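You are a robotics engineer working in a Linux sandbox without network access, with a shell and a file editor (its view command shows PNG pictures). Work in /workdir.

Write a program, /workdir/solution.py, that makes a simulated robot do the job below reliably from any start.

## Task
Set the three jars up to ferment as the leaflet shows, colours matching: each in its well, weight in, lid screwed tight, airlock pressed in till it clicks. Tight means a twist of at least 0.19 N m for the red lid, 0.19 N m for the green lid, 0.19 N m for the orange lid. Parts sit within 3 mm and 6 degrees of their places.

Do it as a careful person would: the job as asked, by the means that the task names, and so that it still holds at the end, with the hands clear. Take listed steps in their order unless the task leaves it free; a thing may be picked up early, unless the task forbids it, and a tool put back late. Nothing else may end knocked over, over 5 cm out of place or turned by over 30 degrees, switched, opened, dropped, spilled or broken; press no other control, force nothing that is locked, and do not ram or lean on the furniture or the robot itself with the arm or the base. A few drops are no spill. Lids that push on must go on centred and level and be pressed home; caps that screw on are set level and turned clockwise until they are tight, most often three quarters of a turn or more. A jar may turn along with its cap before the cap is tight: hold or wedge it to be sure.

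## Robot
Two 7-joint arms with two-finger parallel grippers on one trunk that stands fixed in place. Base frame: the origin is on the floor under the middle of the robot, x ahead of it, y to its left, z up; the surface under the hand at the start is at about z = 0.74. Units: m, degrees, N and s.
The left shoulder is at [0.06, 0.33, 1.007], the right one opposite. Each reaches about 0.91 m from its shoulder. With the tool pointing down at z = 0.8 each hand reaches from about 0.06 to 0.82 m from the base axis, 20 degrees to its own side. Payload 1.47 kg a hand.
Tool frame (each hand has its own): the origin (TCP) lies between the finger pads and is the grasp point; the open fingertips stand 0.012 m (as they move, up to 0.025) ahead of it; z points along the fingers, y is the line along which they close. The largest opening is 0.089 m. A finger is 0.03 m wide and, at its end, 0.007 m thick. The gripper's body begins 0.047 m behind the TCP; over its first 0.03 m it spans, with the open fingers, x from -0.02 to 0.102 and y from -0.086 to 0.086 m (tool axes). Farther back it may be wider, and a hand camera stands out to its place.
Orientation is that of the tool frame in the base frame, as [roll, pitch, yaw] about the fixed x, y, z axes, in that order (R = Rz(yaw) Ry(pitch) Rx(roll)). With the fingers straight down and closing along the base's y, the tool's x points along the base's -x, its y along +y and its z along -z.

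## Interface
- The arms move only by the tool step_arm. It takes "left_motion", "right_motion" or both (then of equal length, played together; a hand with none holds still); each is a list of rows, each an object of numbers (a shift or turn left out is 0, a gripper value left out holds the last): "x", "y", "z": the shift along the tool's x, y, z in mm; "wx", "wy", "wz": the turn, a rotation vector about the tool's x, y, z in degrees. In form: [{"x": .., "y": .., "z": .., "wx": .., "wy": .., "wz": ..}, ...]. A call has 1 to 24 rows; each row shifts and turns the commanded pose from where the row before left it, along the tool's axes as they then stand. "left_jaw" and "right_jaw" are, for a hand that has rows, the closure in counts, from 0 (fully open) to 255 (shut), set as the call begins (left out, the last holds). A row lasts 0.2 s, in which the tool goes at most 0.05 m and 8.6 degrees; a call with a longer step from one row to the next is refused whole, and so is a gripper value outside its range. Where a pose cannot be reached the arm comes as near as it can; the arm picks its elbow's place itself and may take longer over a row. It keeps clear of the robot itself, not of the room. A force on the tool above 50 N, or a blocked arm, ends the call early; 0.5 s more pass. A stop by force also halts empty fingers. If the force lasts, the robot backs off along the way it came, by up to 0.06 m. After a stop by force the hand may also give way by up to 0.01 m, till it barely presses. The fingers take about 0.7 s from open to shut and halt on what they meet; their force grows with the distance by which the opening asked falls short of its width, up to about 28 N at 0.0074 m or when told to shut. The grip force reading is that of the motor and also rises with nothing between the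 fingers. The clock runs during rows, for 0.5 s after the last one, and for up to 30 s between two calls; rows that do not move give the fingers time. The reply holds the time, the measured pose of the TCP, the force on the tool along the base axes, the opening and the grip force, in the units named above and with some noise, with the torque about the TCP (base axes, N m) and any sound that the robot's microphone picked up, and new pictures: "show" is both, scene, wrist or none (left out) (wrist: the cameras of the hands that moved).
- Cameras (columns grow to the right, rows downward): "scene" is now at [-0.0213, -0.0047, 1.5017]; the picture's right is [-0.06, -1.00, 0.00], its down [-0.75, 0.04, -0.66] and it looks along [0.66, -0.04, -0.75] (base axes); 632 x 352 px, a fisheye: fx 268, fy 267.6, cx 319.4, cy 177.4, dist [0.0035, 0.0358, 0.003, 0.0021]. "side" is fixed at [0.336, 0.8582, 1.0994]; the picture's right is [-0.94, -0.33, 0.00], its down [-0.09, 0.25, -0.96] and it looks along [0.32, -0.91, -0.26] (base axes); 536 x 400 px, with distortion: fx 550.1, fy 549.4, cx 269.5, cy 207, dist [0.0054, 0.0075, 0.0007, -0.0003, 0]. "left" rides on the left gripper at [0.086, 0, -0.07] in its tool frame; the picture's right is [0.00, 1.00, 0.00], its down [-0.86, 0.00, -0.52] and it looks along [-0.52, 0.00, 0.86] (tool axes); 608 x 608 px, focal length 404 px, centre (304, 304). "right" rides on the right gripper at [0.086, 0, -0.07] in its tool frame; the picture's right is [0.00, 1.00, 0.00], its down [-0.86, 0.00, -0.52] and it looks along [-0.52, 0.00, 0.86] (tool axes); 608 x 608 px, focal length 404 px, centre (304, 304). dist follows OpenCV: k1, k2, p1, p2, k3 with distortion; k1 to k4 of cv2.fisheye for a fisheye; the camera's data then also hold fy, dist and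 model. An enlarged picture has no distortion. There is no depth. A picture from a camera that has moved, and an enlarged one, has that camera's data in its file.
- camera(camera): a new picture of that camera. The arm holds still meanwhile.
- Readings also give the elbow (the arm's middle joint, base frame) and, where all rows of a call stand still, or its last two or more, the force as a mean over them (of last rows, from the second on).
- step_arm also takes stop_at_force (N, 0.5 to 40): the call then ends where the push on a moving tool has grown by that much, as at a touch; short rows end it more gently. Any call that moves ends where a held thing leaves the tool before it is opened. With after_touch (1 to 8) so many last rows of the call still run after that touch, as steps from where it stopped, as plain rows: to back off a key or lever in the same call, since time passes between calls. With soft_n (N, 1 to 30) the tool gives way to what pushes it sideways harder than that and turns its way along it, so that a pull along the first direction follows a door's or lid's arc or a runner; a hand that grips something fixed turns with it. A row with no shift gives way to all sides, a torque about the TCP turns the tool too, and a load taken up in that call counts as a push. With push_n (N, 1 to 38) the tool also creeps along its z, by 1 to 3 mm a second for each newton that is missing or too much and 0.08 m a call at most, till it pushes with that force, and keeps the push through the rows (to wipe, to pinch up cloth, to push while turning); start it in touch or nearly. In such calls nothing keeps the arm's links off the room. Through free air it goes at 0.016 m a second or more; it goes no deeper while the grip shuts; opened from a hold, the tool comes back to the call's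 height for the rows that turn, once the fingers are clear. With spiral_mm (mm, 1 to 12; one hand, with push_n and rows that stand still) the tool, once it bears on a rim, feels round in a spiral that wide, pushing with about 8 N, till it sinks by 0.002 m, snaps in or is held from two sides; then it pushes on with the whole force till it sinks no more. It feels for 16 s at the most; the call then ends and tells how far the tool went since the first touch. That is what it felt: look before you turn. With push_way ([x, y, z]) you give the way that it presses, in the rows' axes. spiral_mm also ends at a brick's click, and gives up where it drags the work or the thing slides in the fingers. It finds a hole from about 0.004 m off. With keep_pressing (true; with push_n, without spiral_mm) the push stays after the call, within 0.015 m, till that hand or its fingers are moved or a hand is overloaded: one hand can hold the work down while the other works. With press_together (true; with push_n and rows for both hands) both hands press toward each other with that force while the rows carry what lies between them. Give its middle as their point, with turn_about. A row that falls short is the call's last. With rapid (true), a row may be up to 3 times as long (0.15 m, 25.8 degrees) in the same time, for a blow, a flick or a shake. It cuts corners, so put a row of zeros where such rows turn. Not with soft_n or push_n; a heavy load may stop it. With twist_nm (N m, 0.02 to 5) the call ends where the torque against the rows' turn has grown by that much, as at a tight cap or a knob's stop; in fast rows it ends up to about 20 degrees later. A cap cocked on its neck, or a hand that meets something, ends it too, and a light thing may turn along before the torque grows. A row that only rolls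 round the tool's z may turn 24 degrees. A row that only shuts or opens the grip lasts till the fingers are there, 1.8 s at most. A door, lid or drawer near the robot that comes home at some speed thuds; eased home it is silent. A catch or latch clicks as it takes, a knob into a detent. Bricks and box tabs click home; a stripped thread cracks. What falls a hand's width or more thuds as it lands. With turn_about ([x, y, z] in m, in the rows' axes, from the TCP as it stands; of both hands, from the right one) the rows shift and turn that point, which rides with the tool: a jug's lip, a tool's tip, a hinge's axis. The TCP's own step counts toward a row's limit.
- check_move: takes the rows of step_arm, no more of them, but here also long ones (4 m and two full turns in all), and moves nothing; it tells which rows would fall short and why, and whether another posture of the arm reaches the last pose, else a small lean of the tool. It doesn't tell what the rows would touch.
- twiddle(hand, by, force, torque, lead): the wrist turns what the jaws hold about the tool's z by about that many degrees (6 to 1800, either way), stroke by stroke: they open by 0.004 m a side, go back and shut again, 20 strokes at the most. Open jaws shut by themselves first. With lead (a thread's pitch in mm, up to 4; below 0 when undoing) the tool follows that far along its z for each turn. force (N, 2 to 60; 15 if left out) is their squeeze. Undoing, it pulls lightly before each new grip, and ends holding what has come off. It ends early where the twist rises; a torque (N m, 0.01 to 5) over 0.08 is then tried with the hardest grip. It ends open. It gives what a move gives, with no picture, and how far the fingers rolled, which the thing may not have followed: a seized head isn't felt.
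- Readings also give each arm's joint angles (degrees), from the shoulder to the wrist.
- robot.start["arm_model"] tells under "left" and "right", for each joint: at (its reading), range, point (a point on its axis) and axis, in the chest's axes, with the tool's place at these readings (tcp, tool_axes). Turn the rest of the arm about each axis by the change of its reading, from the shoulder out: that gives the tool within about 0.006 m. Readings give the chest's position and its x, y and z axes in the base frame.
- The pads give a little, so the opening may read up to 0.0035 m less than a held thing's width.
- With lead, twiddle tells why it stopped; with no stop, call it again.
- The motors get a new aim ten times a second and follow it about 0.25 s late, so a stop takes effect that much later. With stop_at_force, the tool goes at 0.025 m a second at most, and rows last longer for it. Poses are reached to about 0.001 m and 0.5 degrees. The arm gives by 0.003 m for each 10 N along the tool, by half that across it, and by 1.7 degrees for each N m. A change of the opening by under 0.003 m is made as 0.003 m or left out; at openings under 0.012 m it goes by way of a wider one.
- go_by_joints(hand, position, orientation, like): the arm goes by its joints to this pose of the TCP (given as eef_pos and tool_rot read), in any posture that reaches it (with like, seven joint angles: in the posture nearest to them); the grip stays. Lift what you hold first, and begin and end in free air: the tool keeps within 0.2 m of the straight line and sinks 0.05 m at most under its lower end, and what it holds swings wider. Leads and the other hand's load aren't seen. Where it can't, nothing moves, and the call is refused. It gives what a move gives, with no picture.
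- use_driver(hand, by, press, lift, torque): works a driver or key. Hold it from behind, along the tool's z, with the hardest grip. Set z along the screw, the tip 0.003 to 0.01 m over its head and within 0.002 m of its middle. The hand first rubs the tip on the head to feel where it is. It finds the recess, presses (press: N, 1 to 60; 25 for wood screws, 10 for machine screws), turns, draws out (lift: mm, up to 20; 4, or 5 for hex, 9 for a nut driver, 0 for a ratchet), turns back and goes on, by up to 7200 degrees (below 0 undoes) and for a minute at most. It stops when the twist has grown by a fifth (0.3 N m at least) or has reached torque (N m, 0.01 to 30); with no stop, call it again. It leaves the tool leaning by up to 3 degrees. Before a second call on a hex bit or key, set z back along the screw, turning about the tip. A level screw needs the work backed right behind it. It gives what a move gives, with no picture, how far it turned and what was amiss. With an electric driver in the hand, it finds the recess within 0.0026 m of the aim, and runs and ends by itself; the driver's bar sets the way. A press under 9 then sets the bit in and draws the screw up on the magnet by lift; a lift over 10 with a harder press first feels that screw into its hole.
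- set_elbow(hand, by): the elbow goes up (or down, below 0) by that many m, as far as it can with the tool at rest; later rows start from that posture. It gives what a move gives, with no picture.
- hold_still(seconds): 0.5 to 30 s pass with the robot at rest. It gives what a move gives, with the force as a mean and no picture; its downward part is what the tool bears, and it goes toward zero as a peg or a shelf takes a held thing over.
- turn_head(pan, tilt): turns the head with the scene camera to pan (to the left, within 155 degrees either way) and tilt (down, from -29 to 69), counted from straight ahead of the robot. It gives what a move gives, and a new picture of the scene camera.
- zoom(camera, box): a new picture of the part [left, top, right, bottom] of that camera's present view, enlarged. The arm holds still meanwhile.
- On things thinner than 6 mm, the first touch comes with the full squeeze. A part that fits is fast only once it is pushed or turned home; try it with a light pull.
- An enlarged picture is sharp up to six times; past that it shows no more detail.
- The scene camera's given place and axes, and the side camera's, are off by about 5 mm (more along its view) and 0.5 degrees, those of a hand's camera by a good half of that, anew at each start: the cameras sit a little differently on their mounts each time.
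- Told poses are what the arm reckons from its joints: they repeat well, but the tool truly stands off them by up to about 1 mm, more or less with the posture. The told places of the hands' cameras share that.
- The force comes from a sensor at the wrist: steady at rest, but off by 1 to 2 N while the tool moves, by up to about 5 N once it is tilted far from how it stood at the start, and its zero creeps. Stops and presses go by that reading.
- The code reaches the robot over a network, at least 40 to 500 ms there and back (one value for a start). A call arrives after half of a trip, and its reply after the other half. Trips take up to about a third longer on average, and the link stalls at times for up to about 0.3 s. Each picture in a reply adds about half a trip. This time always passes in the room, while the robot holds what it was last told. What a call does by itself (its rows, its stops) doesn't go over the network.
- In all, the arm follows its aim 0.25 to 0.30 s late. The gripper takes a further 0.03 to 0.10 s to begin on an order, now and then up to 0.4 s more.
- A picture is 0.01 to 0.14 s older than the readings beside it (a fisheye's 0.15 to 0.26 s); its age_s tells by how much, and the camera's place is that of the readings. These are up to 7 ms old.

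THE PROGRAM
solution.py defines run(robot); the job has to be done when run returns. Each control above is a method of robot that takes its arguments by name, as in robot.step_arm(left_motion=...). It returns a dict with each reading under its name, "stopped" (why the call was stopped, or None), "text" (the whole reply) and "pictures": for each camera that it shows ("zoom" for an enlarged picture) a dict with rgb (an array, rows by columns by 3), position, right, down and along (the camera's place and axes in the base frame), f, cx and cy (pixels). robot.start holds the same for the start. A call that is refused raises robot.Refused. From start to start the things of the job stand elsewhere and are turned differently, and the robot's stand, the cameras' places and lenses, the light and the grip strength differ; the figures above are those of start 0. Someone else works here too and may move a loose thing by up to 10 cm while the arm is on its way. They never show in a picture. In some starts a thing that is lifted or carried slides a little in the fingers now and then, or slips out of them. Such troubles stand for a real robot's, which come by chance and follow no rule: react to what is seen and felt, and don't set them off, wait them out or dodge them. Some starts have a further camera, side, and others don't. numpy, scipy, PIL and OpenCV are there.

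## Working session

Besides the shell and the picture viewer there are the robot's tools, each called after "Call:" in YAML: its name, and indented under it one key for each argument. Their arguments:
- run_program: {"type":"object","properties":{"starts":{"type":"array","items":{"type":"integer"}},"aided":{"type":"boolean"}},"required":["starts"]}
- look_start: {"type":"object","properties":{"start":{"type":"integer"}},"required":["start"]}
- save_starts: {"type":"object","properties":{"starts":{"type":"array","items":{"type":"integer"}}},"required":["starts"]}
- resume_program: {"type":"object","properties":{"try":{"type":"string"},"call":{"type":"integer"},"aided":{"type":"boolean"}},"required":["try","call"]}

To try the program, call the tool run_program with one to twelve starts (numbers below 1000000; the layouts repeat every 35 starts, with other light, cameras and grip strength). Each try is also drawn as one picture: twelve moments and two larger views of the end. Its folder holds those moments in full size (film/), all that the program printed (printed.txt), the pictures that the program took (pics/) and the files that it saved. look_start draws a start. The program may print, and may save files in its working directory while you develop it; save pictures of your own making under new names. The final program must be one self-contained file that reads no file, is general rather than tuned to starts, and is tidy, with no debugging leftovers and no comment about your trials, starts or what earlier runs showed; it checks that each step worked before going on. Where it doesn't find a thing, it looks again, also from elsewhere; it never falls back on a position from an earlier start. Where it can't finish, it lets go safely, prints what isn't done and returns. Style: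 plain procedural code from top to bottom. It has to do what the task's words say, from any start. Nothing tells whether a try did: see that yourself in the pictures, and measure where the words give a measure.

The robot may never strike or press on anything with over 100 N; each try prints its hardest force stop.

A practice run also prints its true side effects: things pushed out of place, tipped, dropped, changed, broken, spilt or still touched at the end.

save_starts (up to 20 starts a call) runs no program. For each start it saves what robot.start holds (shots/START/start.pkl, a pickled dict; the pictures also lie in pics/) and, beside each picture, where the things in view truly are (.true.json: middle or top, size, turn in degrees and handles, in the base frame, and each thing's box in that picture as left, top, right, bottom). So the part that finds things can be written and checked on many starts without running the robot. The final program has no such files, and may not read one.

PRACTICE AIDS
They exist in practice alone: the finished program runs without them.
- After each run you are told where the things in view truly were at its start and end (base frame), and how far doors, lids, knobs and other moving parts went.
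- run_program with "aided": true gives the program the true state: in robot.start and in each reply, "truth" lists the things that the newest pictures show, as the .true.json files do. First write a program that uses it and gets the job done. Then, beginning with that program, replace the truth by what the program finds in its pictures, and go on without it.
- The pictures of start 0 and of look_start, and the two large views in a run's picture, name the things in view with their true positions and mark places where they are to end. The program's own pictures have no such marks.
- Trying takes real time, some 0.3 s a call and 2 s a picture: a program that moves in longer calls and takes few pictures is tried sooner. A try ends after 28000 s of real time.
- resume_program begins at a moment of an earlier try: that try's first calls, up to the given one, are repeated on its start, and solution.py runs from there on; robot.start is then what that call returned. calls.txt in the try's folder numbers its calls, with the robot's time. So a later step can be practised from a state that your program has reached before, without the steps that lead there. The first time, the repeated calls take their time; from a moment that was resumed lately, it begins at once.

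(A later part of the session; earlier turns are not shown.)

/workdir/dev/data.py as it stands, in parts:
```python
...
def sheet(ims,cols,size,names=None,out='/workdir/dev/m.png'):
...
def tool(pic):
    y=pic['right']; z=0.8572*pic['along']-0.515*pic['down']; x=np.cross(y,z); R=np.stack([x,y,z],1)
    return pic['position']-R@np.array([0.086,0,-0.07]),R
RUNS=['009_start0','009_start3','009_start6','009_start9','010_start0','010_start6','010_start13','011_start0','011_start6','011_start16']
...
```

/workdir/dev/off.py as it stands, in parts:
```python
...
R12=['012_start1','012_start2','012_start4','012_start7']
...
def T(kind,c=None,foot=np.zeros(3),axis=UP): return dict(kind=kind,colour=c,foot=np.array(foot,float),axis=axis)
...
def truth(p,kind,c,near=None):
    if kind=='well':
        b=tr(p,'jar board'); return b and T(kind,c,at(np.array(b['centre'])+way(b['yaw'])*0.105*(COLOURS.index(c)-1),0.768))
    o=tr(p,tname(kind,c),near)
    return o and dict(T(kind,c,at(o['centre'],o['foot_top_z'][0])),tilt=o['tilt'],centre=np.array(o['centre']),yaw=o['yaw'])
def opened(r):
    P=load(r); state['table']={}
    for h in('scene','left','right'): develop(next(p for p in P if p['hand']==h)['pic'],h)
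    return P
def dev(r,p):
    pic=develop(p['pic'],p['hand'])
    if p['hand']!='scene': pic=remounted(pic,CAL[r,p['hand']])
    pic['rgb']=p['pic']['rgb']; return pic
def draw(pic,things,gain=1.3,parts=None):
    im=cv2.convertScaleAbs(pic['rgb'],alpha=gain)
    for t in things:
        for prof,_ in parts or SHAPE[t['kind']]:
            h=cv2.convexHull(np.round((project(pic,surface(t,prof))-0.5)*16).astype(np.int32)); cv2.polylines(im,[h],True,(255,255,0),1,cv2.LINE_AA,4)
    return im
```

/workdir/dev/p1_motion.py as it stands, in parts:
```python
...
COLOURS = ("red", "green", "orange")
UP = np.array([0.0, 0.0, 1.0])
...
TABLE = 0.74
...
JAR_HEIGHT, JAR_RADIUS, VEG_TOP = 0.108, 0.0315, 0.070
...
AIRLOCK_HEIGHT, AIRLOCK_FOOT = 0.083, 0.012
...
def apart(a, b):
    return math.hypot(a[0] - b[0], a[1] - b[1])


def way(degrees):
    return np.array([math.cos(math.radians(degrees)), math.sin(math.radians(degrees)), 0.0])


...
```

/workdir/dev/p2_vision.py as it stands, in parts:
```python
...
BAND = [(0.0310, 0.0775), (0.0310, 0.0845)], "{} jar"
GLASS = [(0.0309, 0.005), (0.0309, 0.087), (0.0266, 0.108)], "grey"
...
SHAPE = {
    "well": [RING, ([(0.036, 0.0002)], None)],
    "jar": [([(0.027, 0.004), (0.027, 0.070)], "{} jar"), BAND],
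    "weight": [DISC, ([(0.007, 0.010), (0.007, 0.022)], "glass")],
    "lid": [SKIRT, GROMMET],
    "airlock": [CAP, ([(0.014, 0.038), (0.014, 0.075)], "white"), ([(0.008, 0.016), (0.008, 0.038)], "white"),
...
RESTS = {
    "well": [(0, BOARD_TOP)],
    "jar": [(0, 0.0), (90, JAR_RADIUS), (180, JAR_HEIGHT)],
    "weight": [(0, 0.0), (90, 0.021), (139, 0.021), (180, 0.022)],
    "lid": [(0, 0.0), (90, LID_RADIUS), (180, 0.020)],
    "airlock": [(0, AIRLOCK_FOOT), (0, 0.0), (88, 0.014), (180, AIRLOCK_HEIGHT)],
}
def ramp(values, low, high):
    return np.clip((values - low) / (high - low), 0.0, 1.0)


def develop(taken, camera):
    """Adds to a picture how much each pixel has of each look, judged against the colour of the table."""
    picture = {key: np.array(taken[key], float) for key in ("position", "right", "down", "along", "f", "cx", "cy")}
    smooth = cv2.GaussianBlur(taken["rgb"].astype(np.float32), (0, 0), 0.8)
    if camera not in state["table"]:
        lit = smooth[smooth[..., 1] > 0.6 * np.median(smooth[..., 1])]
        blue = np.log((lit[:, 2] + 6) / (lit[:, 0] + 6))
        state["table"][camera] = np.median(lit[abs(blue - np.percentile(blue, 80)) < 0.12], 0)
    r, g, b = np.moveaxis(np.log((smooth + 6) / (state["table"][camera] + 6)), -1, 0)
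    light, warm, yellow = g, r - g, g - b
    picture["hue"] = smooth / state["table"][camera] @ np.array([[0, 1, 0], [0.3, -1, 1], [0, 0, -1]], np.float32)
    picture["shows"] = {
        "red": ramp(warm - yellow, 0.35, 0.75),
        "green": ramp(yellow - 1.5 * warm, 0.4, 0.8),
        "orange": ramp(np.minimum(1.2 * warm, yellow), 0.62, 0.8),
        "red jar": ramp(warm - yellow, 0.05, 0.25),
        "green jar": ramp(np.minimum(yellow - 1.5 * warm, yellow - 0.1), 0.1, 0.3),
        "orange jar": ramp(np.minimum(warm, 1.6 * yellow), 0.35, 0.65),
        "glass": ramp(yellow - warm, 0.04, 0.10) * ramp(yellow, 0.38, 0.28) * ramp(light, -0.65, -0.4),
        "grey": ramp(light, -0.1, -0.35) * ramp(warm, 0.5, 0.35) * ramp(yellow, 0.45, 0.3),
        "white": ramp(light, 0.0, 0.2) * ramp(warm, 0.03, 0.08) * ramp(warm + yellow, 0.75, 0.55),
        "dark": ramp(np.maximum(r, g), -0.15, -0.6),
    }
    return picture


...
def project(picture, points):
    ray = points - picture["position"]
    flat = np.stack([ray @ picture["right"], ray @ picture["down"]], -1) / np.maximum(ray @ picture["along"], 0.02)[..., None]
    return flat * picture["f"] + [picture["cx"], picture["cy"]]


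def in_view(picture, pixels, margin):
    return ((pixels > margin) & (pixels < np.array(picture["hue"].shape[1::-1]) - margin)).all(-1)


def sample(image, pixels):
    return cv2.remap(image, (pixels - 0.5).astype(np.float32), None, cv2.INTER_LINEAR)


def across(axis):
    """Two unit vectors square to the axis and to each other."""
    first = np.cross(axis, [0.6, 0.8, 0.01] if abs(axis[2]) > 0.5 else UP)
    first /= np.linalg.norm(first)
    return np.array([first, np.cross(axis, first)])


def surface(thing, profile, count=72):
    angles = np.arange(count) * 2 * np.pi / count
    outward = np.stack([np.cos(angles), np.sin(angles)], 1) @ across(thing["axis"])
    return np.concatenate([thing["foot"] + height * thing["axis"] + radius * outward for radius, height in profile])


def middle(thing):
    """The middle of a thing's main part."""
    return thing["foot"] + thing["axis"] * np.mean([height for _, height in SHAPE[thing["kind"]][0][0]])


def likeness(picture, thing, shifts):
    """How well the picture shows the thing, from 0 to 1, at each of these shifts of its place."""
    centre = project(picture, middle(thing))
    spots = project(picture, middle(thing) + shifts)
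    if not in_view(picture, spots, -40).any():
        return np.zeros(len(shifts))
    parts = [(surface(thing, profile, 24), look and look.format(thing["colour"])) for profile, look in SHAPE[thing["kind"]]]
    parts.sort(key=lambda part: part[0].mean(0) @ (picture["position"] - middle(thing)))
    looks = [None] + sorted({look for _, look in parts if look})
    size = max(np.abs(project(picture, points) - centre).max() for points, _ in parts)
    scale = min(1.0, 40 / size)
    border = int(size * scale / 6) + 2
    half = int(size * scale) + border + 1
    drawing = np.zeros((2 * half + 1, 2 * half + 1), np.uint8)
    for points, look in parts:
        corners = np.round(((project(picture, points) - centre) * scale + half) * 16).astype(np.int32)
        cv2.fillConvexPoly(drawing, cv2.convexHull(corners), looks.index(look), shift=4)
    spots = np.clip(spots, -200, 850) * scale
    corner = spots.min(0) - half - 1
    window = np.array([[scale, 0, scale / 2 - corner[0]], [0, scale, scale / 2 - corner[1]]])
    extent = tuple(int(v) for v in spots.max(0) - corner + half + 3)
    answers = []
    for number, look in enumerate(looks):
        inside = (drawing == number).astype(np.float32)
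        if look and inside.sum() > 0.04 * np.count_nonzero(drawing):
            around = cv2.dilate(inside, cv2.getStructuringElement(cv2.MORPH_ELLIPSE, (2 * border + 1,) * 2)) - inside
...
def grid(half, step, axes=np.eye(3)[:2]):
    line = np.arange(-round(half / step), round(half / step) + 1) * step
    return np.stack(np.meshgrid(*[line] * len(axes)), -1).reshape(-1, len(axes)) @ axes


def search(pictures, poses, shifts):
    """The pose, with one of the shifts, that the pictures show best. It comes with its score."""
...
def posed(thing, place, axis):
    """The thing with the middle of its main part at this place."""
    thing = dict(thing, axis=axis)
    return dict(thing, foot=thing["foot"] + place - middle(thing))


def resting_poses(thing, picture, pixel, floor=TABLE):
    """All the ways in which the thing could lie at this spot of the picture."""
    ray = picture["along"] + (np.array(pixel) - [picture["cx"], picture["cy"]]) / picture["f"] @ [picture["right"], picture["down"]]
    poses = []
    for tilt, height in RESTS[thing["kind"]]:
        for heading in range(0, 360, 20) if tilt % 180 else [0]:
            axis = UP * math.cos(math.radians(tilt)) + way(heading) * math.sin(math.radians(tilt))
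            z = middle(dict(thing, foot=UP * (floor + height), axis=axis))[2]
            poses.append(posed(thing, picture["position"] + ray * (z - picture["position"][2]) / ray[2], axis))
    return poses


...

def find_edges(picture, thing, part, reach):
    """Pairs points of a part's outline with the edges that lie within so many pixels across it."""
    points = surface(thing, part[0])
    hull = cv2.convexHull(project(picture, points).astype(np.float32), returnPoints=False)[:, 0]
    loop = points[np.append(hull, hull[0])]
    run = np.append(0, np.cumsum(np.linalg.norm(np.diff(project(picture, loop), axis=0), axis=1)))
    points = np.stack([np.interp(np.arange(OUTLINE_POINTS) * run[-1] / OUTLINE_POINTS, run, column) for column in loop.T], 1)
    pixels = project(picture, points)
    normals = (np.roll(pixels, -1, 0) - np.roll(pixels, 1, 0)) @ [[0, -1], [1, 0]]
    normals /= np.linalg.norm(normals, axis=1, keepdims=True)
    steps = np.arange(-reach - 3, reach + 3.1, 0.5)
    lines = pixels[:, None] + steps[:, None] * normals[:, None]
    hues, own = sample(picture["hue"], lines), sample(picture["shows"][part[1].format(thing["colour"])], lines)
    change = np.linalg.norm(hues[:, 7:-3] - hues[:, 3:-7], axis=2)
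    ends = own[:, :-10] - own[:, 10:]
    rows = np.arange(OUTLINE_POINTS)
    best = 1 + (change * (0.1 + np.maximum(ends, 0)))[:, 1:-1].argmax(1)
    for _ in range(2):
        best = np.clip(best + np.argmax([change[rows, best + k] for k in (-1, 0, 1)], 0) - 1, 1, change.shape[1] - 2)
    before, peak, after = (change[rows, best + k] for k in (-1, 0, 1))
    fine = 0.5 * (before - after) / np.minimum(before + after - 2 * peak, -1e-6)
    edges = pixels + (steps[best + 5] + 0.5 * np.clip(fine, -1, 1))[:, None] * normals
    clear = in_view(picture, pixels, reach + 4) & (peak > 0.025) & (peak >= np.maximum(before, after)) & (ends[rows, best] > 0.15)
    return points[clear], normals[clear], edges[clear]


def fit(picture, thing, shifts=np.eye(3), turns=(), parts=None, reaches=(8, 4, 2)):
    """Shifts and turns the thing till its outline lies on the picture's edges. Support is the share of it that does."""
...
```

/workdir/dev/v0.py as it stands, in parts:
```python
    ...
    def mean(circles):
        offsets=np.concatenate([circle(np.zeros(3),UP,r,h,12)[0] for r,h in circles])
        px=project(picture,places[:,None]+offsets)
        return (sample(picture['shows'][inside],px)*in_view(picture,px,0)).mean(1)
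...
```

```bash
cd /workdir/dev && python3 - <<'EOF'
s=open('p2_vision.py').read()
s=s.replace('[(0, AIRLOCK_FOOT), (0, 0.0), (88, 0.014), (180, AIRLOCK_HEIGHT)]','[(0, AIRLOCK_FOOT), (88, 0.014)]')
s=s.replace('[(0, 0.0), (90, JAR_RADIUS), (180, JAR_HEIGHT)]','[(0, 0.0), (90, JAR_RADIUS)]')
a=s.index('def resting_poses'); b=s.index('def find_edges')
s=s[:a]+'''def seen_at(picture, pixel, z):
    """The point at this height that a pixel shows."""
    ray = picture["along"] + (pixel - [picture["cx"], picture["cy"]]) / picture["f"] @ [picture["right"], picture["down"]]
    return picture["position"] + ray * (z - picture["position"][2]) / ray[2]


def resting_poses(thing, picture, pixel):
    """All the ways in which the thing could lie on the table at this spot of the picture."""
    poses = []
    for tilt, height in RESTS[thing["kind"]]:
        for heading in range(0, 360, 20) if tilt % 180 else [0]:
            axis = UP * math.cos(math.radians(tilt)) + way(heading) * math.sin(math.radians(tilt))
            z = middle(dict(thing, foot=UP * (TABLE + height), axis=axis))[2]
            poses.append(posed(thing, seen_at(picture, pixel, z), axis))
    return poses


def on_table(point):
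    return 0.33 < point[0] < 0.97 and abs(point[1]) < 0.66


def papers(picture):
    """The outlines of the large white patches."""
    least = (0.07 * picture["f"] / (picture["position"][2] - TABLE)) ** 2
    outlines = cv2.findContours((picture["shows"]["white"] > 0.5).astype(np.uint8), cv2.RETR_EXTERNAL, cv2.CHAIN_APPROX_NONE)[0]
    return [outline for outline in outlines if cv2.contourArea(outline) > least]


def sightings(picture, thing, others):
    """The places where the picture shows something like the thing, other than known things and the leaflet's drawings."""
    free = np.ones(picture["hue"].shape[:2], np.float32)
    known = [project(picture, np.concatenate([surface(other, profile) for profile, _ in SHAPE[other["kind"]]])) for other in others]
    for outline in papers(picture) + known:
        cv2.fillConvexPoly(free, cv2.convexHull(outline.astype(np.int32)), 0.0)
    reach = 0.02 * picture["f"] / (picture["position"][2] - TABLE)
    crowd = cv2.GaussianBlur(picture["shows"][SHAPE[thing["kind"]][0][1].format(thing["colour"])] * free, (0, 0), reach / 2)
    peaks = (crowd > 0.06) & (crowd >= cv2.dilate(crowd, np.ones((int(reach) * 2 + 1,) * 2, np.uint8)))
    found = []
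    for pixel in cv2.connectedComponentsWithStats(peaks.astype(np.uint8))[3][1:]:
        poses = resting_poses(thing, picture, pixel)
        if on_table(poses[0]["foot"]):
            pose = search([picture], poses, grid(0.048 if thing["kind"] == "well" else 0.03, 0.002))
            pose = search([picture], resting_poses(thing, picture, project(picture, middle(pose))), grid(0.012, 0.001))
            if pose["score"] > 0.38 and sample(free, project(picture, middle(pose))[None, None])[0, 0] > 0.5:
                found.append(pose)
    return found


def refine(pictures, thing):
    """Tilts and shifts the thing for as long as the pictures agree better."""
    thing = search(pictures, [thing], grid(0.03, 0.003, np.eye(3)))
    for angle in np.radians([20, 20, 10, 10, 5, 5, 2.5]):
        turns = [np.zeros(3), *(angle * across(thing["axis"])), *(-angle * across(thing["axis"]))]
        poses = [posed(thing, middle(thing), Rotation.from_rotvec(turn).apply(thing["axis"])) for turn in turns]
        thing = search(pictures, poses, grid(0.005, 0.001, np.eye(3)))
    return thing


'''+s[b:]
open('p2_vision.py','w').write(s)
EOF
cat > t9.py <<'EOF'
from off import *
# overhead looks at loose things
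S=collections.defaultdict(list); t0=time.time(); ims=[];n=[]
for r in R12:
    P=opened(r)
    for i,p in enumerate(P):
        w=p['tag'].split()
        if w[0]!='top' or w[1] not in('jar','weight','lid','airlock'): continue
        kind=w[1]; c=w[-1] if kind!='weight' else None
        pic=dev(r,p); t=truth(p,kind,c,pic['position'])
        others=[truth(p,k,cc) for k in('jar','lid','airlock') for cc in COLOURS if (k,cc)!=(kind,c)]; others=[o for o in others if o]
        F=sorted(sightings(pic,T(kind,c),others),key=lambda f:-f['score']+apart(middle(f),pic['position']))
        if not F: print(r,i,p['tag'],'none'); continue
        f=F[0]; bad=[g['score'] for g in F if kind!='weight' and apart(middle(g),middle(f))>0.04]
        if f['axis'][2]<0.9 or t['tilt']>3 or apart(f['foot'],t['foot'])>0.006: print(r,i,p['tag'],f['axis'],t['tilt'],f['score'],f['foot']-t['foot']); ims.append(draw(pic,[f])); n.append(r+p['tag']); continue
        for nm,parts in [('',None)]+([('glass',[GLASS])] if kind=='jar' else []):
            g=fit(pic,f,parts=parts)
            S[kind,c,nm].append([f['score'],max(bad+[0]),g['support'],*(g['foot']-t['foot'])*1000])
print(time.time()-t0)
for k,v in S.items():
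    v=np.array(v); print(k,len(v),'score %.2f..%.2f false %.2f support %.2f..%.2f'%(v[:,0].min(),v[:,0].max(),v[:,1].max(),v[:,2].min(),v[:,2].max()),'err',v[:,3:].mean(0).round(1),v[:,3:].std(0).round(1))
if ims: sheet(ims[:12],4,450,n)
EOF
python3 t9.py
```

```text
012_start1 20 top jar green none
012_start1 21 top jar green none
012_start1 22 top jar green noneTraceback (most recent call last):
  File "/workdir/dev/t9.py", line 15, in <module>
    if f['axis'][2]<0.9 or t['tilt']>3 or apart(f['foot'],t['foot'])>0.006: print(r,i,p['tag'],f['axis'],t['tilt'],f['score'],f['foot']-t['foot']); ims.append(draw(pic,[f])); n.append(r+p['tag']); continue
                           ~^^^^^^^^
TypeError: 'NoneType' object is not subscriptable
```

```bash
cd /workdir/dev && python3 - <<'EOF'
s=open('t9.py').read()
s=s.replace("if not F: print(r,i,p['tag'],'none'); continue","if not F or not t: print(r,i,p['tag'],'none',bool(F),t and t['foot']); ims.append(draw(pic,F[:1])); n.append(r+p['tag']); continue")
open('t9.py','w').write(s)
EOF
python3 t9.py
```

```text
012_start1 20 top jar green none False [0.672 0.309 0.74 ]
012_start1 21 top jar green none False [0.672 0.309 0.74 ]
012_start1 22 top jar green none False [0.672 0.309 0.74 ]
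012_start1 65 top lid green none True None
012_start1 69 top lid orange none True None
012_start1 73 top airlock red none True None
012_start1 77 top airlock green none True None
012_start1 81 top airlock orange none True None
012_start4 20 top jar green none False [0.661 0.298 0.74 ]
012_start4 21 top jar green none False [0.661 0.298 0.74 ]
012_start4 22 top jar green none False [0.661 0.298 0.74 ]
012_start4 69 top lid orange none True None
012_start4 73 top airlock red none True None
012_start4 77 top airlock green none True None
012_start4 81 top airlock orange none True None
012_start7 65 top lid green none True None
012_start7 69 top lid orange none True None
012_start7 73 top airlock red none True None
012_start7 77 top airlock green none True None
012_start7 81 top airlock orange none True None
15.939526319503784
('jar', 'orange', '') 12 score 0.39..0.59 false 0.00 support 0.00..0.66 err [  1.2  -0.1 -26.6] [ 1.8  1.3 20.7]
('jar', 'orange', 'glass') 12 score 0.39..0.59 false 0.00 support 0.40..0.96 err [ 0.1  0.4 -0.8] [1.  1.7 5.8]
('jar', 'red', '') 12 score 0.46..0.59 false 0.00 support 0.18..0.88 err [ 0.7  1.  -5.1] [1.5 1.  8.9]
('jar', 'red', 'glass') 12 score 0.46..0.59 false 0.00 support 0.16..0.74 err [0.1 0.5 0.7] [1.5 1.  3.9]
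('weight', None, '') 24 score 0.86..0.95 false 0.00 support 0.93..1.00 err [-0.3  0.1 -1.6] [0.6 1.1 0.6]
('lid', 'red', '') 4 score 0.87..0.91 false 0.00 support 1.00..1.00 err [0.7 0.3 0.1] [0.2 0.3 0.3]
('jar', 'green', '') 6 score 0.52..0.64 false 0.00 support 0.00..0.70 err [  0.3   1.  -18. ] [ 0.8  1.3 19.2]
('jar', 'green', 'glass') 6 score 0.52..0.64 false 0.00 support 0.68..0.93 err [-0.2  0.2 -0.2] [0.3 0.4 1.2]
('lid', 'green', '') 2 score 0.92..0.94 false 0.00 support 1.00..1.00 err [0.2 0.4 0.1] [0.  0.1 0.2]
('lid', 'orange', '') 1 score 0.82..0.82 false 0.00 support 1.00..1.00 err [0.2 0.  0.3] [0. 0. 0.]
('airlock', 'red', '') 1 score 0.94..0.94 false 0.00 support 1.00..1.00 err [ 0.5  0.5 -0.1] [0. 0. 0.]
('airlock', 'green', '') 1 score 0.94..0.94 false 0.00 support 1.00..1.00 err [ 0.9 -0.1  0.4] [0. 0. 0.]
('airlock', 'orange', '') 1 score 0.94..0.94 false 0.00 support 1.00..1.00 err [0.2 0.7 0.8] [0. 0. 0.]
```

View /workdir/dev/m.png

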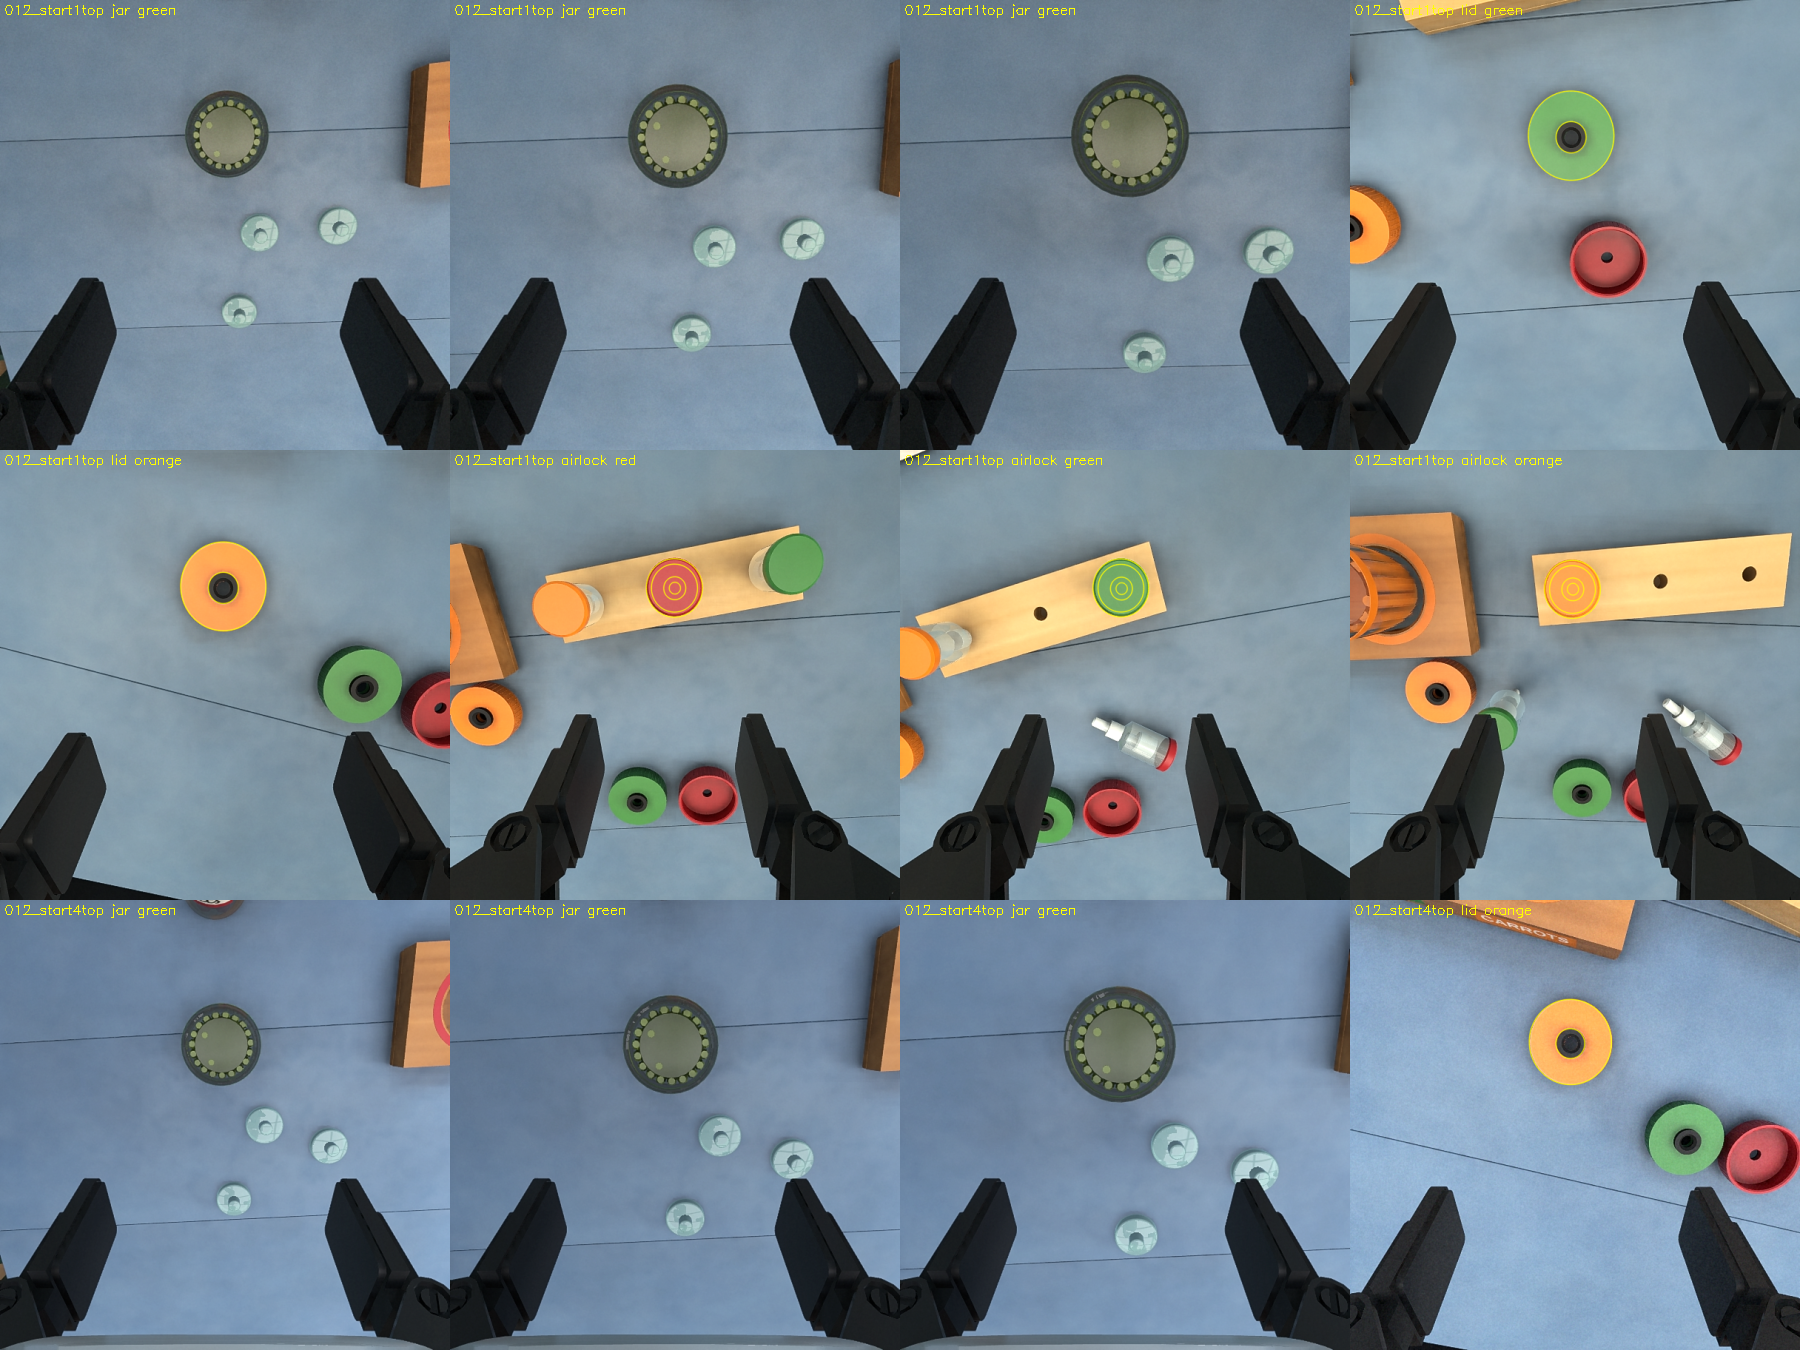

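```bash
cd /workdir/dev && python3 - <<'EOF'
s=open('p2_vision.py').read()
s=s.replace('"green jar": ramp(np.minimum(yellow - 1.5 * warm, yellow - 0.1), 0.1, 0.3),','"green jar": ramp(yellow, 0.18, 0.3) * ramp(yellow - warm, 0.02, 0.12) * ramp(warm, 0.37, 0.27),')
s=s.replace('[(0.027, 0.004), (0.027, 0.070)]','[(0.026, 0.004), (0.026, 0.068)]')
old=s[s.index("    parts = [(surface(thing, profile, 24)"):s.index("    spots = np.clip(spots")]
new='''    pieces = []
    for part in SHAPE[thing["kind"]]:
        points, look = surface(thing, part[0], 24), part[1] and part[1].format(thing["colour"])
        staves = [points[[k, (k + 1) % 24, 24 + k, 24 + (k + 1) % 24]] for k in range(24)] if part is BAND else [points]
        pieces += [(points.mean(0) @ (picture["position"] - middle(thing)), project(picture, stave) - centre, look) for stave in staves]
    looks = [None] + sorted({look for _, _, look in pieces if look})
    size = max(np.abs(corners).max() for _, corners, _ in pieces)
    scale = min(1.0, 40 / size)
    border = int(size * scale / 6) + 2
    half = int(size * scale) + border + 1
    drawing = np.zeros((2 * half + 1, 2 * half + 1), np.uint8)
    for _, corners, look in sorted(pieces, key=lambda piece: piece[0]):
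        cv2.fillConvexPoly(drawing, cv2.convexHull(np.round((corners * scale + half) * 16).astype(np.int32)), looks.index(look), shift=4)
'''
s=s.replace(old,new)
open('p2_vision.py','w').write(s)
EOF
cat > t10.py <<'EOF'
from off import *
S=collections.defaultdict(list); t0=time.time(); ims=[];n=[]
rng=np.random.default_rng(0)
for r in R12+RUNS[:4]+RUNS[6:7]+RUNS[9:]:
    P=opened(r)
    for i,p in enumerate(P):
        if p['hand']!='left' or not (p['tag'].startswith(('top jar','spin')) or (p['tag'].startswith('jar') and len(p['tag'].split())==2)): continue
        pic=dev(r,p)
        for c in COLOURS:
            t=truth(p,'jar',c)
            if not t or t['foot'][2]>0.742: continue
            px=project(pic,surface(t,GLASS[0]))
            if in_view(pic,px,3).mean()<0.97 or px[:,1].max()>480: continue
            v=t['foot']+0.08*UP-pic['position']; ang=math.degrees(math.atan2(np.hypot(*v[:2]),-v[2]))
            f=search([pic],resting_poses(t,pic,project(pic,middle(t))),grid(0.02,0.001))
            if f['axis'][2]<0.9: print(r,i,c,'posture',ang); continue
            g=fit(pic,f); h=fit(pic,f,np.eye(3)[:2],parts=[GLASS]); k=fit(pic,f,np.eye(3)[:2])
            S[c,int(ang//8)*8].append([f['score'],g['support'],h['support'],k['support'],apart(f['foot'],t['foot'])*1000,apart(g['foot'],t['foot'])*1000,(g['foot']-t['foot'])[2]*1000,apart(h['foot'],t['foot'])*1000,apart(k['foot'],t['foot'])*1000])
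print(time.time()-t0)
for k,v in sorted(S.items()):
    v=np.array(v); lo,hi,m=v.min(0),v.max(0),v.mean(0)
    print(k,len(v),'score %.2f..%.2f err %.1f/%.1f'%(lo[0],hi[0],m[4],hi[4]),'| band3 sup %.2f/%.2f err %.1f/%.1f z %.1f+-%.1f'%(lo[1],m[1],m[5],hi[5],m[6],v[:,6].std()),'| band2 %.2f/%.2f %.1f/%.1f'%(lo[3],m[3],m[8],hi[8]),'| glass %.2f/%.2f %.1f/%.1f'%(lo[2],m[2],m[7],hi[7]))
EOF
python3 t10.py
```

```text
5.818588733673096
('green', 0) 12 score 0.64..0.78 err 1.3/2.8 | band3 sup 0.00/0.31 err 2.4/10.7 z -14.3+-16.5 | band2 0.00/0.12 1.6/3.9 | glass 0.46/0.81 1.2/2.3
('green', 16) 6 score 0.66..0.76 err 1.2/2.8 | band3 sup 0.42/0.52 err 3.0/4.6 z 2.9+-1.1 | band2 0.28/0.31 2.4/3.1 | glass 0.20/0.27 3.4/4.3
('green', 24) 3 score 0.43..0.74 err 2.6/4.1 | band3 sup 0.30/0.37 err 2.6/4.4 z 2.6+-1.6 | band2 0.27/0.31 2.2/3.5 | glass 0.23/0.30 2.2/5.0
('green', 32) 1 score 0.76..0.76 err 2.2/2.2 | band3 sup 0.40/0.40 err 1.6/1.6 z 3.2+-0.0 | band2 0.30/0.30 1.1/1.1 | glass 0.16/0.16 1.0/1.0
('orange', 0) 12 score 0.45..0.77 err 1.8/3.6 | band3 sup 0.00/0.16 err 1.5/3.2 z -4.3+-6.0 | band2 0.00/0.07 1.5/3.2 | glass 0.33/0.62 1.3/3.1
('orange', 8) 2 score 0.67..0.78 err 2.2/2.2 | band3 sup 0.33/0.36 err 3.0/3.6 z 3.9+-0.2 | band2 0.20/0.22 1.7/1.9 | glass 0.40/0.50 1.8/2.0
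('orange', 16) 1 score 0.71..0.71 err 1.0/1.0 | band3 sup 0.58/0.58 err 2.6/2.6 z 3.3+-0.0 | band2 0.31/0.31 2.2/2.2 | glass 0.27/0.27 0.8/0.8
('orange', 24) 4 score 0.63..0.69 err 2.4/3.2 | band3 sup 0.40/0.43 err 4.3/6.4 z 4.4+-1.1 | band2 0.22/0.25 2.7/4.4 | glass 0.17/0.21 2.5/4.0
('orange', 32) 2 score 0.56..0.62 err 2.3/3.2 | band3 sup 0.32/0.34 err 5.8/6.8 z 4.8+-0.3 | band2 0.22/0.23 2.6/3.5 | glass 0.10/0.11 3.6/4.7
('orange', 48) 1 score 0.41..0.41 err 4.5/4.5 | band3 sup 0.28/0.28 err 9.5/9.5 z 3.4+-0.0 | band2 0.24/0.24 4.9/4.9 | glass 0.08/0.08 5.2/5.2
('red', 0) 12 score 0.46..0.75 err 1.8/3.2 | band3 sup 0.21/0.50 err 1.6/2.7 z -2.4+-6.9 | band2 0.18/0.30 1.8/3.7 | glass 0.17/0.45 1.8/4.2
('red', 8) 2 score 0.59..0.75 err 1.7/2.0 | band3 sup 0.76/0.76 err 2.9/3.3 z 3.3+-0.5 | band2 0.37/0.40 2.5/3.0 | glass 0.27/0.31 4.2/4.4
('red', 16) 5 score 0.57..0.75 err 1.4/2.2 | band3 sup 0.58/0.71 err 2.1/2.7 z 2.8+-0.8 | band2 0.29/0.37 2.0/2.5 | glass 0.19/0.28 3.0/3.6
('red', 32) 1 score 0.63..0.63 err 1.0/1.0 | band3 sup 0.73/0.73 err 3.2/3.2 z 2.1+-0.0 | band2 0.46/0.46 1.3/1.3 | glass 0.18/0.18 0.4/0.4
```

```bash
cd /workdir/dev && cat > t11.py <<'EOF'
from off import *
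D=[]
for r in R12+RUNS[:4]+RUNS[6:7]+RUNS[9:]:
    P=opened(r)
    for i,p in enumerate(P):
        w=p['tag'].split()
        if w[0]=='jar' and w[1]!='set':
            t=truth(p,'jar',w[-1])
            if t and t['tilt']<1: 
                pic=dev(r,p); pic={k:v for k,v in pic.items() if k!='rgb'}; pic['shows']={w[-1]+' jar':pic['shows'][w[-1]+' jar']}
                D.append((w[1] if len(w)==3 else 'hover',pic,t))
print(len(D))
for rad,h0,h1 in [(0.0315,0.0775,0.0845),(0.032,0.074,0.081),(0.0315,0.075,0.083),(0.0315,0.076,0.082),(0.0318,0.076,0.083),(0.0318,0.073,0.083),(0.0318,0.078,0.081)]:
    S=collections.defaultdict(list)
    for k,pic,t in D:
        g=fit(pic,t,parts=[([(rad,h0),(rad,h1)],'{} jar')],reaches=(12,6,3,2)); v=(t['foot']-pic['position'])*[1,1,0]; v/=np.linalg.norm(v)
        S[k].append([g['support'],(g['foot']-t['foot'])@v*1000,(g['foot']-t['foot'])[2]*1000])
    print(rad,h0,h1,' | '.join(f"{k} sup {np.mean(v,0)[0]:.2f} out {np.median(v,0)[1]:.1f}+-{np.std(v,0)[1]:.1f} z {np.median(v,0)[2]:.1f}+-{np.std(v,0)[2]:.1f}" for k,v in S.items()))
EOF
python3 t11.py
```

```text
74
0.0315 0.0775 0.0845 low sup 0.58 out -0.7+-0.8 z -2.4+-0.5 | held sup 0.45 out -1.1+-1.5 z -2.1+-1.9 | hover sup 0.52 out -1.5+-0.7 z 0.2+-0.8
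0.032 0.074 0.081 low sup 0.59 out 0.0+-0.9 z -0.5+-0.4 | held sup 0.45 out -0.2+-1.5 z -0.1+-1.4 | hover sup 0.53 out -0.6+-2.1 z 1.1+-3.7
0.0315 0.075 0.083 low sup 0.55 out -0.5+-0.8 z -1.1+-0.6 | held sup 0.44 out -1.0+-1.3 z -0.8+-1.9 | hover sup 0.51 out -1.3+-0.8 z 1.5+-1.0
0.0315 0.076 0.082 low sup 0.59 out -1.0+-0.8 z 0.3+-0.5 | held sup 0.44 out -1.0+-1.6 z 0.6+-1.7 | hover sup 0.53 out -1.6+-0.7 z 3.0+-0.8
0.0318 0.076 0.083 low sup 0.59 out -0.2+-0.8 z -1.8+-0.5 | held sup 0.44 out -0.8+-1.2 z -1.4+-1.4 | hover sup 0.53 out -0.9+-2.1 z 0.1+-3.7
0.0318 0.073 0.083 low sup 0.49 out 0.3+-0.9 z -2.3+-0.7 | held sup 0.41 out -0.3+-1.5 z -2.1+-1.6 | hover sup 0.48 out -0.6+-2.1 z -0.7+-3.7
0.0318 0.078 0.081 low sup 0.51 out -0.7+-0.9 z 0.7+-0.4 | held sup 0.38 out -1.3+-1.5 z 0.9+-1.7 | hover sup 0.52 out -1.4+-0.7 z 3.1+-0.6
```

```bash
cd /workdir/dev && sed -i 's/^BAND = .*/BAND = [(0.032, 0.074), (0.032, 0.081)], "{} jar"/' p2_vision.py && cat > t12.py <<'EOF'
from off import *
S=collections.defaultdict(list); ims=[];n=[]; rng=np.random.default_rng(1)
for r in R12+RUNS:
    P=opened(r); low=None
    for i,p in enumerate(P):
        w=p['tag'].split()
        if len(w)<2 or w[1] not in('low','held','over') or w[0] not in SHAPE: continue
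        kind=w[0]; c=w[2] if kind!='weight' else None
        pos,R=tool(p['pic']); t=truth(p,kind,c,pos)
        if not t or np.linalg.norm(t['centre']-pos)>0.07: continue
        pic=dev(r,p)
        e=dict(t,foot=t['centre']-UP*{'jar':.054,'weight':.011,'lid':.010,'airlock':.0415}[kind]); true_mid=middle(e)
        e['foot']=e['foot']+UP*rng.uniform(0,0.012 if kind in('jar','airlock') else 0.005)+R[:,0]*rng.uniform(-.002,.002)
        f=search([pic],[dict(e,foot=e['foot']-s*UP) for s in np.arange(0,0.021,0.004)],grid(0.006,0.001))
        fwd=np.cross(UP,R[:,1]); fwd*=np.sign(fwd@R[:,0])
        g=fit(pic,f,reaches=(12,6,3,2)); h=fit(pic,g,turns=[R[:,1]],reaches=(4,3,2))
        d=lambda x:[(middle(x)-true_mid)@fwd*1000,(middle(x)-true_mid)@R[:,1]*1000,(middle(x)-true_mid)[2]*1000]
        tilt=math.degrees(h['axis']@fwd)
        if t['tilt']>=1 or g['support']<0.25: print(r,i,p['tag'],'true tilt',t['tilt'],'est %.1f'%tilt,'score %.2f sup %.2f %.2f'%(f['score'],g['support'],h['support']),np.round(d(g),1),np.round(d(h),1)); ims.append(draw(pic,[h])); n.append(r+p['tag']); continue
        S[kind,w[1]].append([f['score'],g['support'],*d(f),*d(g),*d(h),tilt])
for k,v in sorted(S.items()):
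    v=np.array(v); m,s=v.mean(0),v.std(0); ms=lambda a,b:' '.join('%.1f±%.1f'%(m[i],s[i]) for i in range(a,b))
    print(k,len(v),'score>%.2f sup>%.2f'%(v[:,0].min(),v[:,1].min()),'| tmpl',ms(2,5),'| fit',ms(5,8),'| tilt',ms(8,12))
if ims: sheet(ims[:12],4,450,n)
EOF
python3 t12.py
```

```text
012_start7 15 jar held orange true tilt 1 est 0.8 score 0.63 sup 0.29 0.41 [-1.3 -0.3 -0.9] [-1.6 -0.3 -0.9]
009_start0 13 jar held orange true tilt 0 est -21.5 score 0.42 sup 0.11 0.00 [ -8.1  -0.4 -11.9] [ 8.   1.2 -4.3]
009_start3 13 jar held orange true tilt 0 est -0.9 score 0.53 sup 0.24 0.24 [ -8.5  -0.  -14. ] [ -8.    0.1 -13.8]
009_start3 30 weight held orange true tilt 1 est -1.8 score 0.68 sup 0.68 0.62 [-0.9 -0.4 -0.7] [-0.  -0.3  0.4]
009_start6 13 jar held orange true tilt 0 est 6.8 score 0.55 sup 0.23 0.26 [ 2.1 -0.8  3.1] [-3.  -0.5  0.6]
009_start6 17 jar held green true tilt 1 est -0.1 score 0.63 sup 0.54 0.54 [-0.6 -0.9 -0.4] [-0.5 -0.9 -0.3]
009_start9 13 jar held orange true tilt 0 est -14.7 score 0.42 sup 0.20 0.46 [-7.4 -0.7 -4.5] [ 3.9 -0.5 -1.7]
009_start9 16 jar low green true tilt 1 est -0.3 score 0.62 sup 0.60 0.57 [-0.3 -1.2 -0.6] [-0.1 -1.2 -0.4]
009_start9 17 jar held green true tilt 3 est -6.3 score 0.57 sup 0.19 0.22 [-5.9 -0.1 -7.4] [-0.5  0.5 -2.8]
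009_start9 25 weight held red true tilt 1 est -0.8 score 0.67 sup 0.64 0.67 [-1.1 -0.7 -0.5] [-0.9 -0.7 -0.1]
009_start9 26 weight over red true tilt 1 est -0.1 score 0.67 sup 0.54 0.56 [-0.9 -1.  -0.6] [-0.9 -0.9 -0.4]
010_start0 13 jar held orange true tilt 0 est -5.8 score 0.44 sup 0.16 0.20 [-7.1  0.4 -4.7] [-3.   0.4 -4.1]
010_start0 17 jar held green true tilt 2 est -1.6 score 0.56 sup 0.30 0.32 [-2.7  1.3 -4.3] [-1.5  1.3 -3.5]
010_start6 46 lid held green true tilt 1 est -0.2 score 0.68 sup 0.69 0.69 [-0.4  0.1 -1. ] [-0.4  0.1 -0.9]
010_start13 13 jar held orange true tilt 0 est -22.2 score 0.51 sup 0.18 0.17 [ -9.8  -2.8 -17.3] [11.2  0.8  4.7]
011_start0 13 jar held orange true tilt 0 est -3.5 score 0.41 sup 0.17 0.16 [-7.8 -0.2 -1.5] [-5.3 -0.2 -1.3]
011_start0 54 airlock held red true tilt 1 est 0.7 score 0.47 sup 0.69 0.70 [-0.2  0.8 -0. ] [-0.4  0.8 -0.4]
011_start0 55 airlock over red true tilt 1 est 0.8 score 0.48 sup 0.69 0.70 [-0.7  0.1  0.3] [-0.8  0.1 -0.1]
011_start0 61 airlock held green true tilt 1 est 0.8 score 0.48 sup 0.69 0.69 [ 0.  -0.2 -0.3] [-0.2 -0.2 -0.7]
011_start0 62 airlock over green true tilt 1 est 0.8 score 0.48 sup 0.69 0.70 [-0.3 -1.  -0.2] [-0.5 -1.  -0.6]
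011_start6 13 jar held orange true tilt 1 est 0.2 score 0.55 sup 0.31 0.31 [ 0.5 -2.1  1.3] [ 0.4 -2.1  1.3]
011_start6 25 weight held red true tilt 1 est -1.3 score 0.59 sup 0.63 0.69 [-1.3 -1.4  0. ] [-1.  -1.5  0.5]
011_start6 59 airlock held red true tilt 1 est 3.8 score 0.47 sup 0.64 0.66 [0.1 0.  0.4] [-0.6  0.1 -1.2]
011_start6 60 airlock over red true tilt 1 est 2.4 score 0.46 sup 0.64 0.68 [-0.  -0.8 -0. ] [-0.5 -0.8 -1.1]
('airlock', 'held') 3 score>0.48 sup>0.44 | tmpl -1.5±0.7 -0.0±0.5 -3.6±1.4 | fit -0.1±0.5 0.1±0.3 -0.9±0.9 | tilt -0.4±0.2 0.1±0.4 -1.5±0.6 2.9±1.4
('airlock', 'low') 6 score>0.47 sup>0.67 | tmpl 0.1±1.0 0.3±0.7 0.1±1.2 | fit 0.0±0.3 0.1±0.3 0.6±0.1 | tilt -0.0±0.3 0.1±0.3 0.6±0.1 0.1±0.3
('airlock', 'over') 3 score>0.46 sup>0.42 | tmpl -0.7±1.4 -0.4±0.3 -1.5±1.7 | fit -0.7±0.2 -0.1±0.4 -0.4±1.2 | tilt -0.9±0.4 -0.1±0.3 -0.9±0.8 0.5±2.2
('jar', 'held') 29 score>0.44 sup>0.26 | tmpl -2.7±2.3 -0.1±1.4 -2.7±2.5 | fit -0.1±1.2 -0.1±0.9 -0.5±1.2 | tilt -0.5±1.0 -0.1±0.9 -0.8±0.9 0.5±1.1
('jar', 'low') 41 score>0.54 sup>0.27 | tmpl -2.3±2.0 0.1±1.6 -1.8±2.0 | fit -0.2±1.0 -0.1±1.1 -0.5±0.8 | tilt 0.7±2.1 -0.1±1.0 0.1±1.4 -1.3±2.2
('lid', 'held') 12 score>0.52 sup>0.57 | tmpl -1.7±1.4 -0.3±0.5 -1.9±1.3 | fit -0.1±0.4 -0.3±0.2 -0.3±0.3 | tilt -0.2±0.4 -0.3±0.2 -0.4±0.3 0.2±0.3
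('lid', 'low') 13 score>0.62 sup>0.68 | tmpl -3.0±1.9 -0.1±0.4 -2.9±1.7 | fit -0.2±0.6 -0.1±0.4 -0.1±0.2 | tilt -0.3±0.6 -0.1±0.4 -0.2±0.2 0.3±0.1
('lid', 'over') 13 score>0.48 sup>0.48 | tmpl -1.9±2.6 -0.4±0.5 -2.4±2.5 | fit 0.1±0.4 -0.4±0.4 -0.2±0.3 | tilt 0.0±0.4 -0.4±0.4 -0.3±0.3 0.1±0.3
('weight', 'held') 15 score>0.54 sup>0.54 | tmpl 1.8±1.8 -0.4±0.7 1.8±1.4 | fit -0.2±0.7 -0.3±0.4 -0.5±0.5 | tilt -0.2±0.7 -0.3±0.4 -0.5±0.6 -0.2±0.5
('weight', 'low') 20 score>0.84 sup>0.61 | tmpl 1.4±1.3 -0.3±0.8 2.1±1.4 | fit -0.1±0.7 -0.2±0.7 0.1±0.2 | tilt -0.1±0.7 -0.2±0.7 0.0±0.2 0.1±0.3
('weight', 'over') 17 score>0.52 sup>0.40 | tmpl 1.1±1.6 -0.3±0.7 1.5±1.6 | fit -0.3±0.7 -0.3±0.6 -0.2±0.4 | tilt -0.0±0.7 -0.3±0.6 0.1±0.6 -0.7±0.7
```

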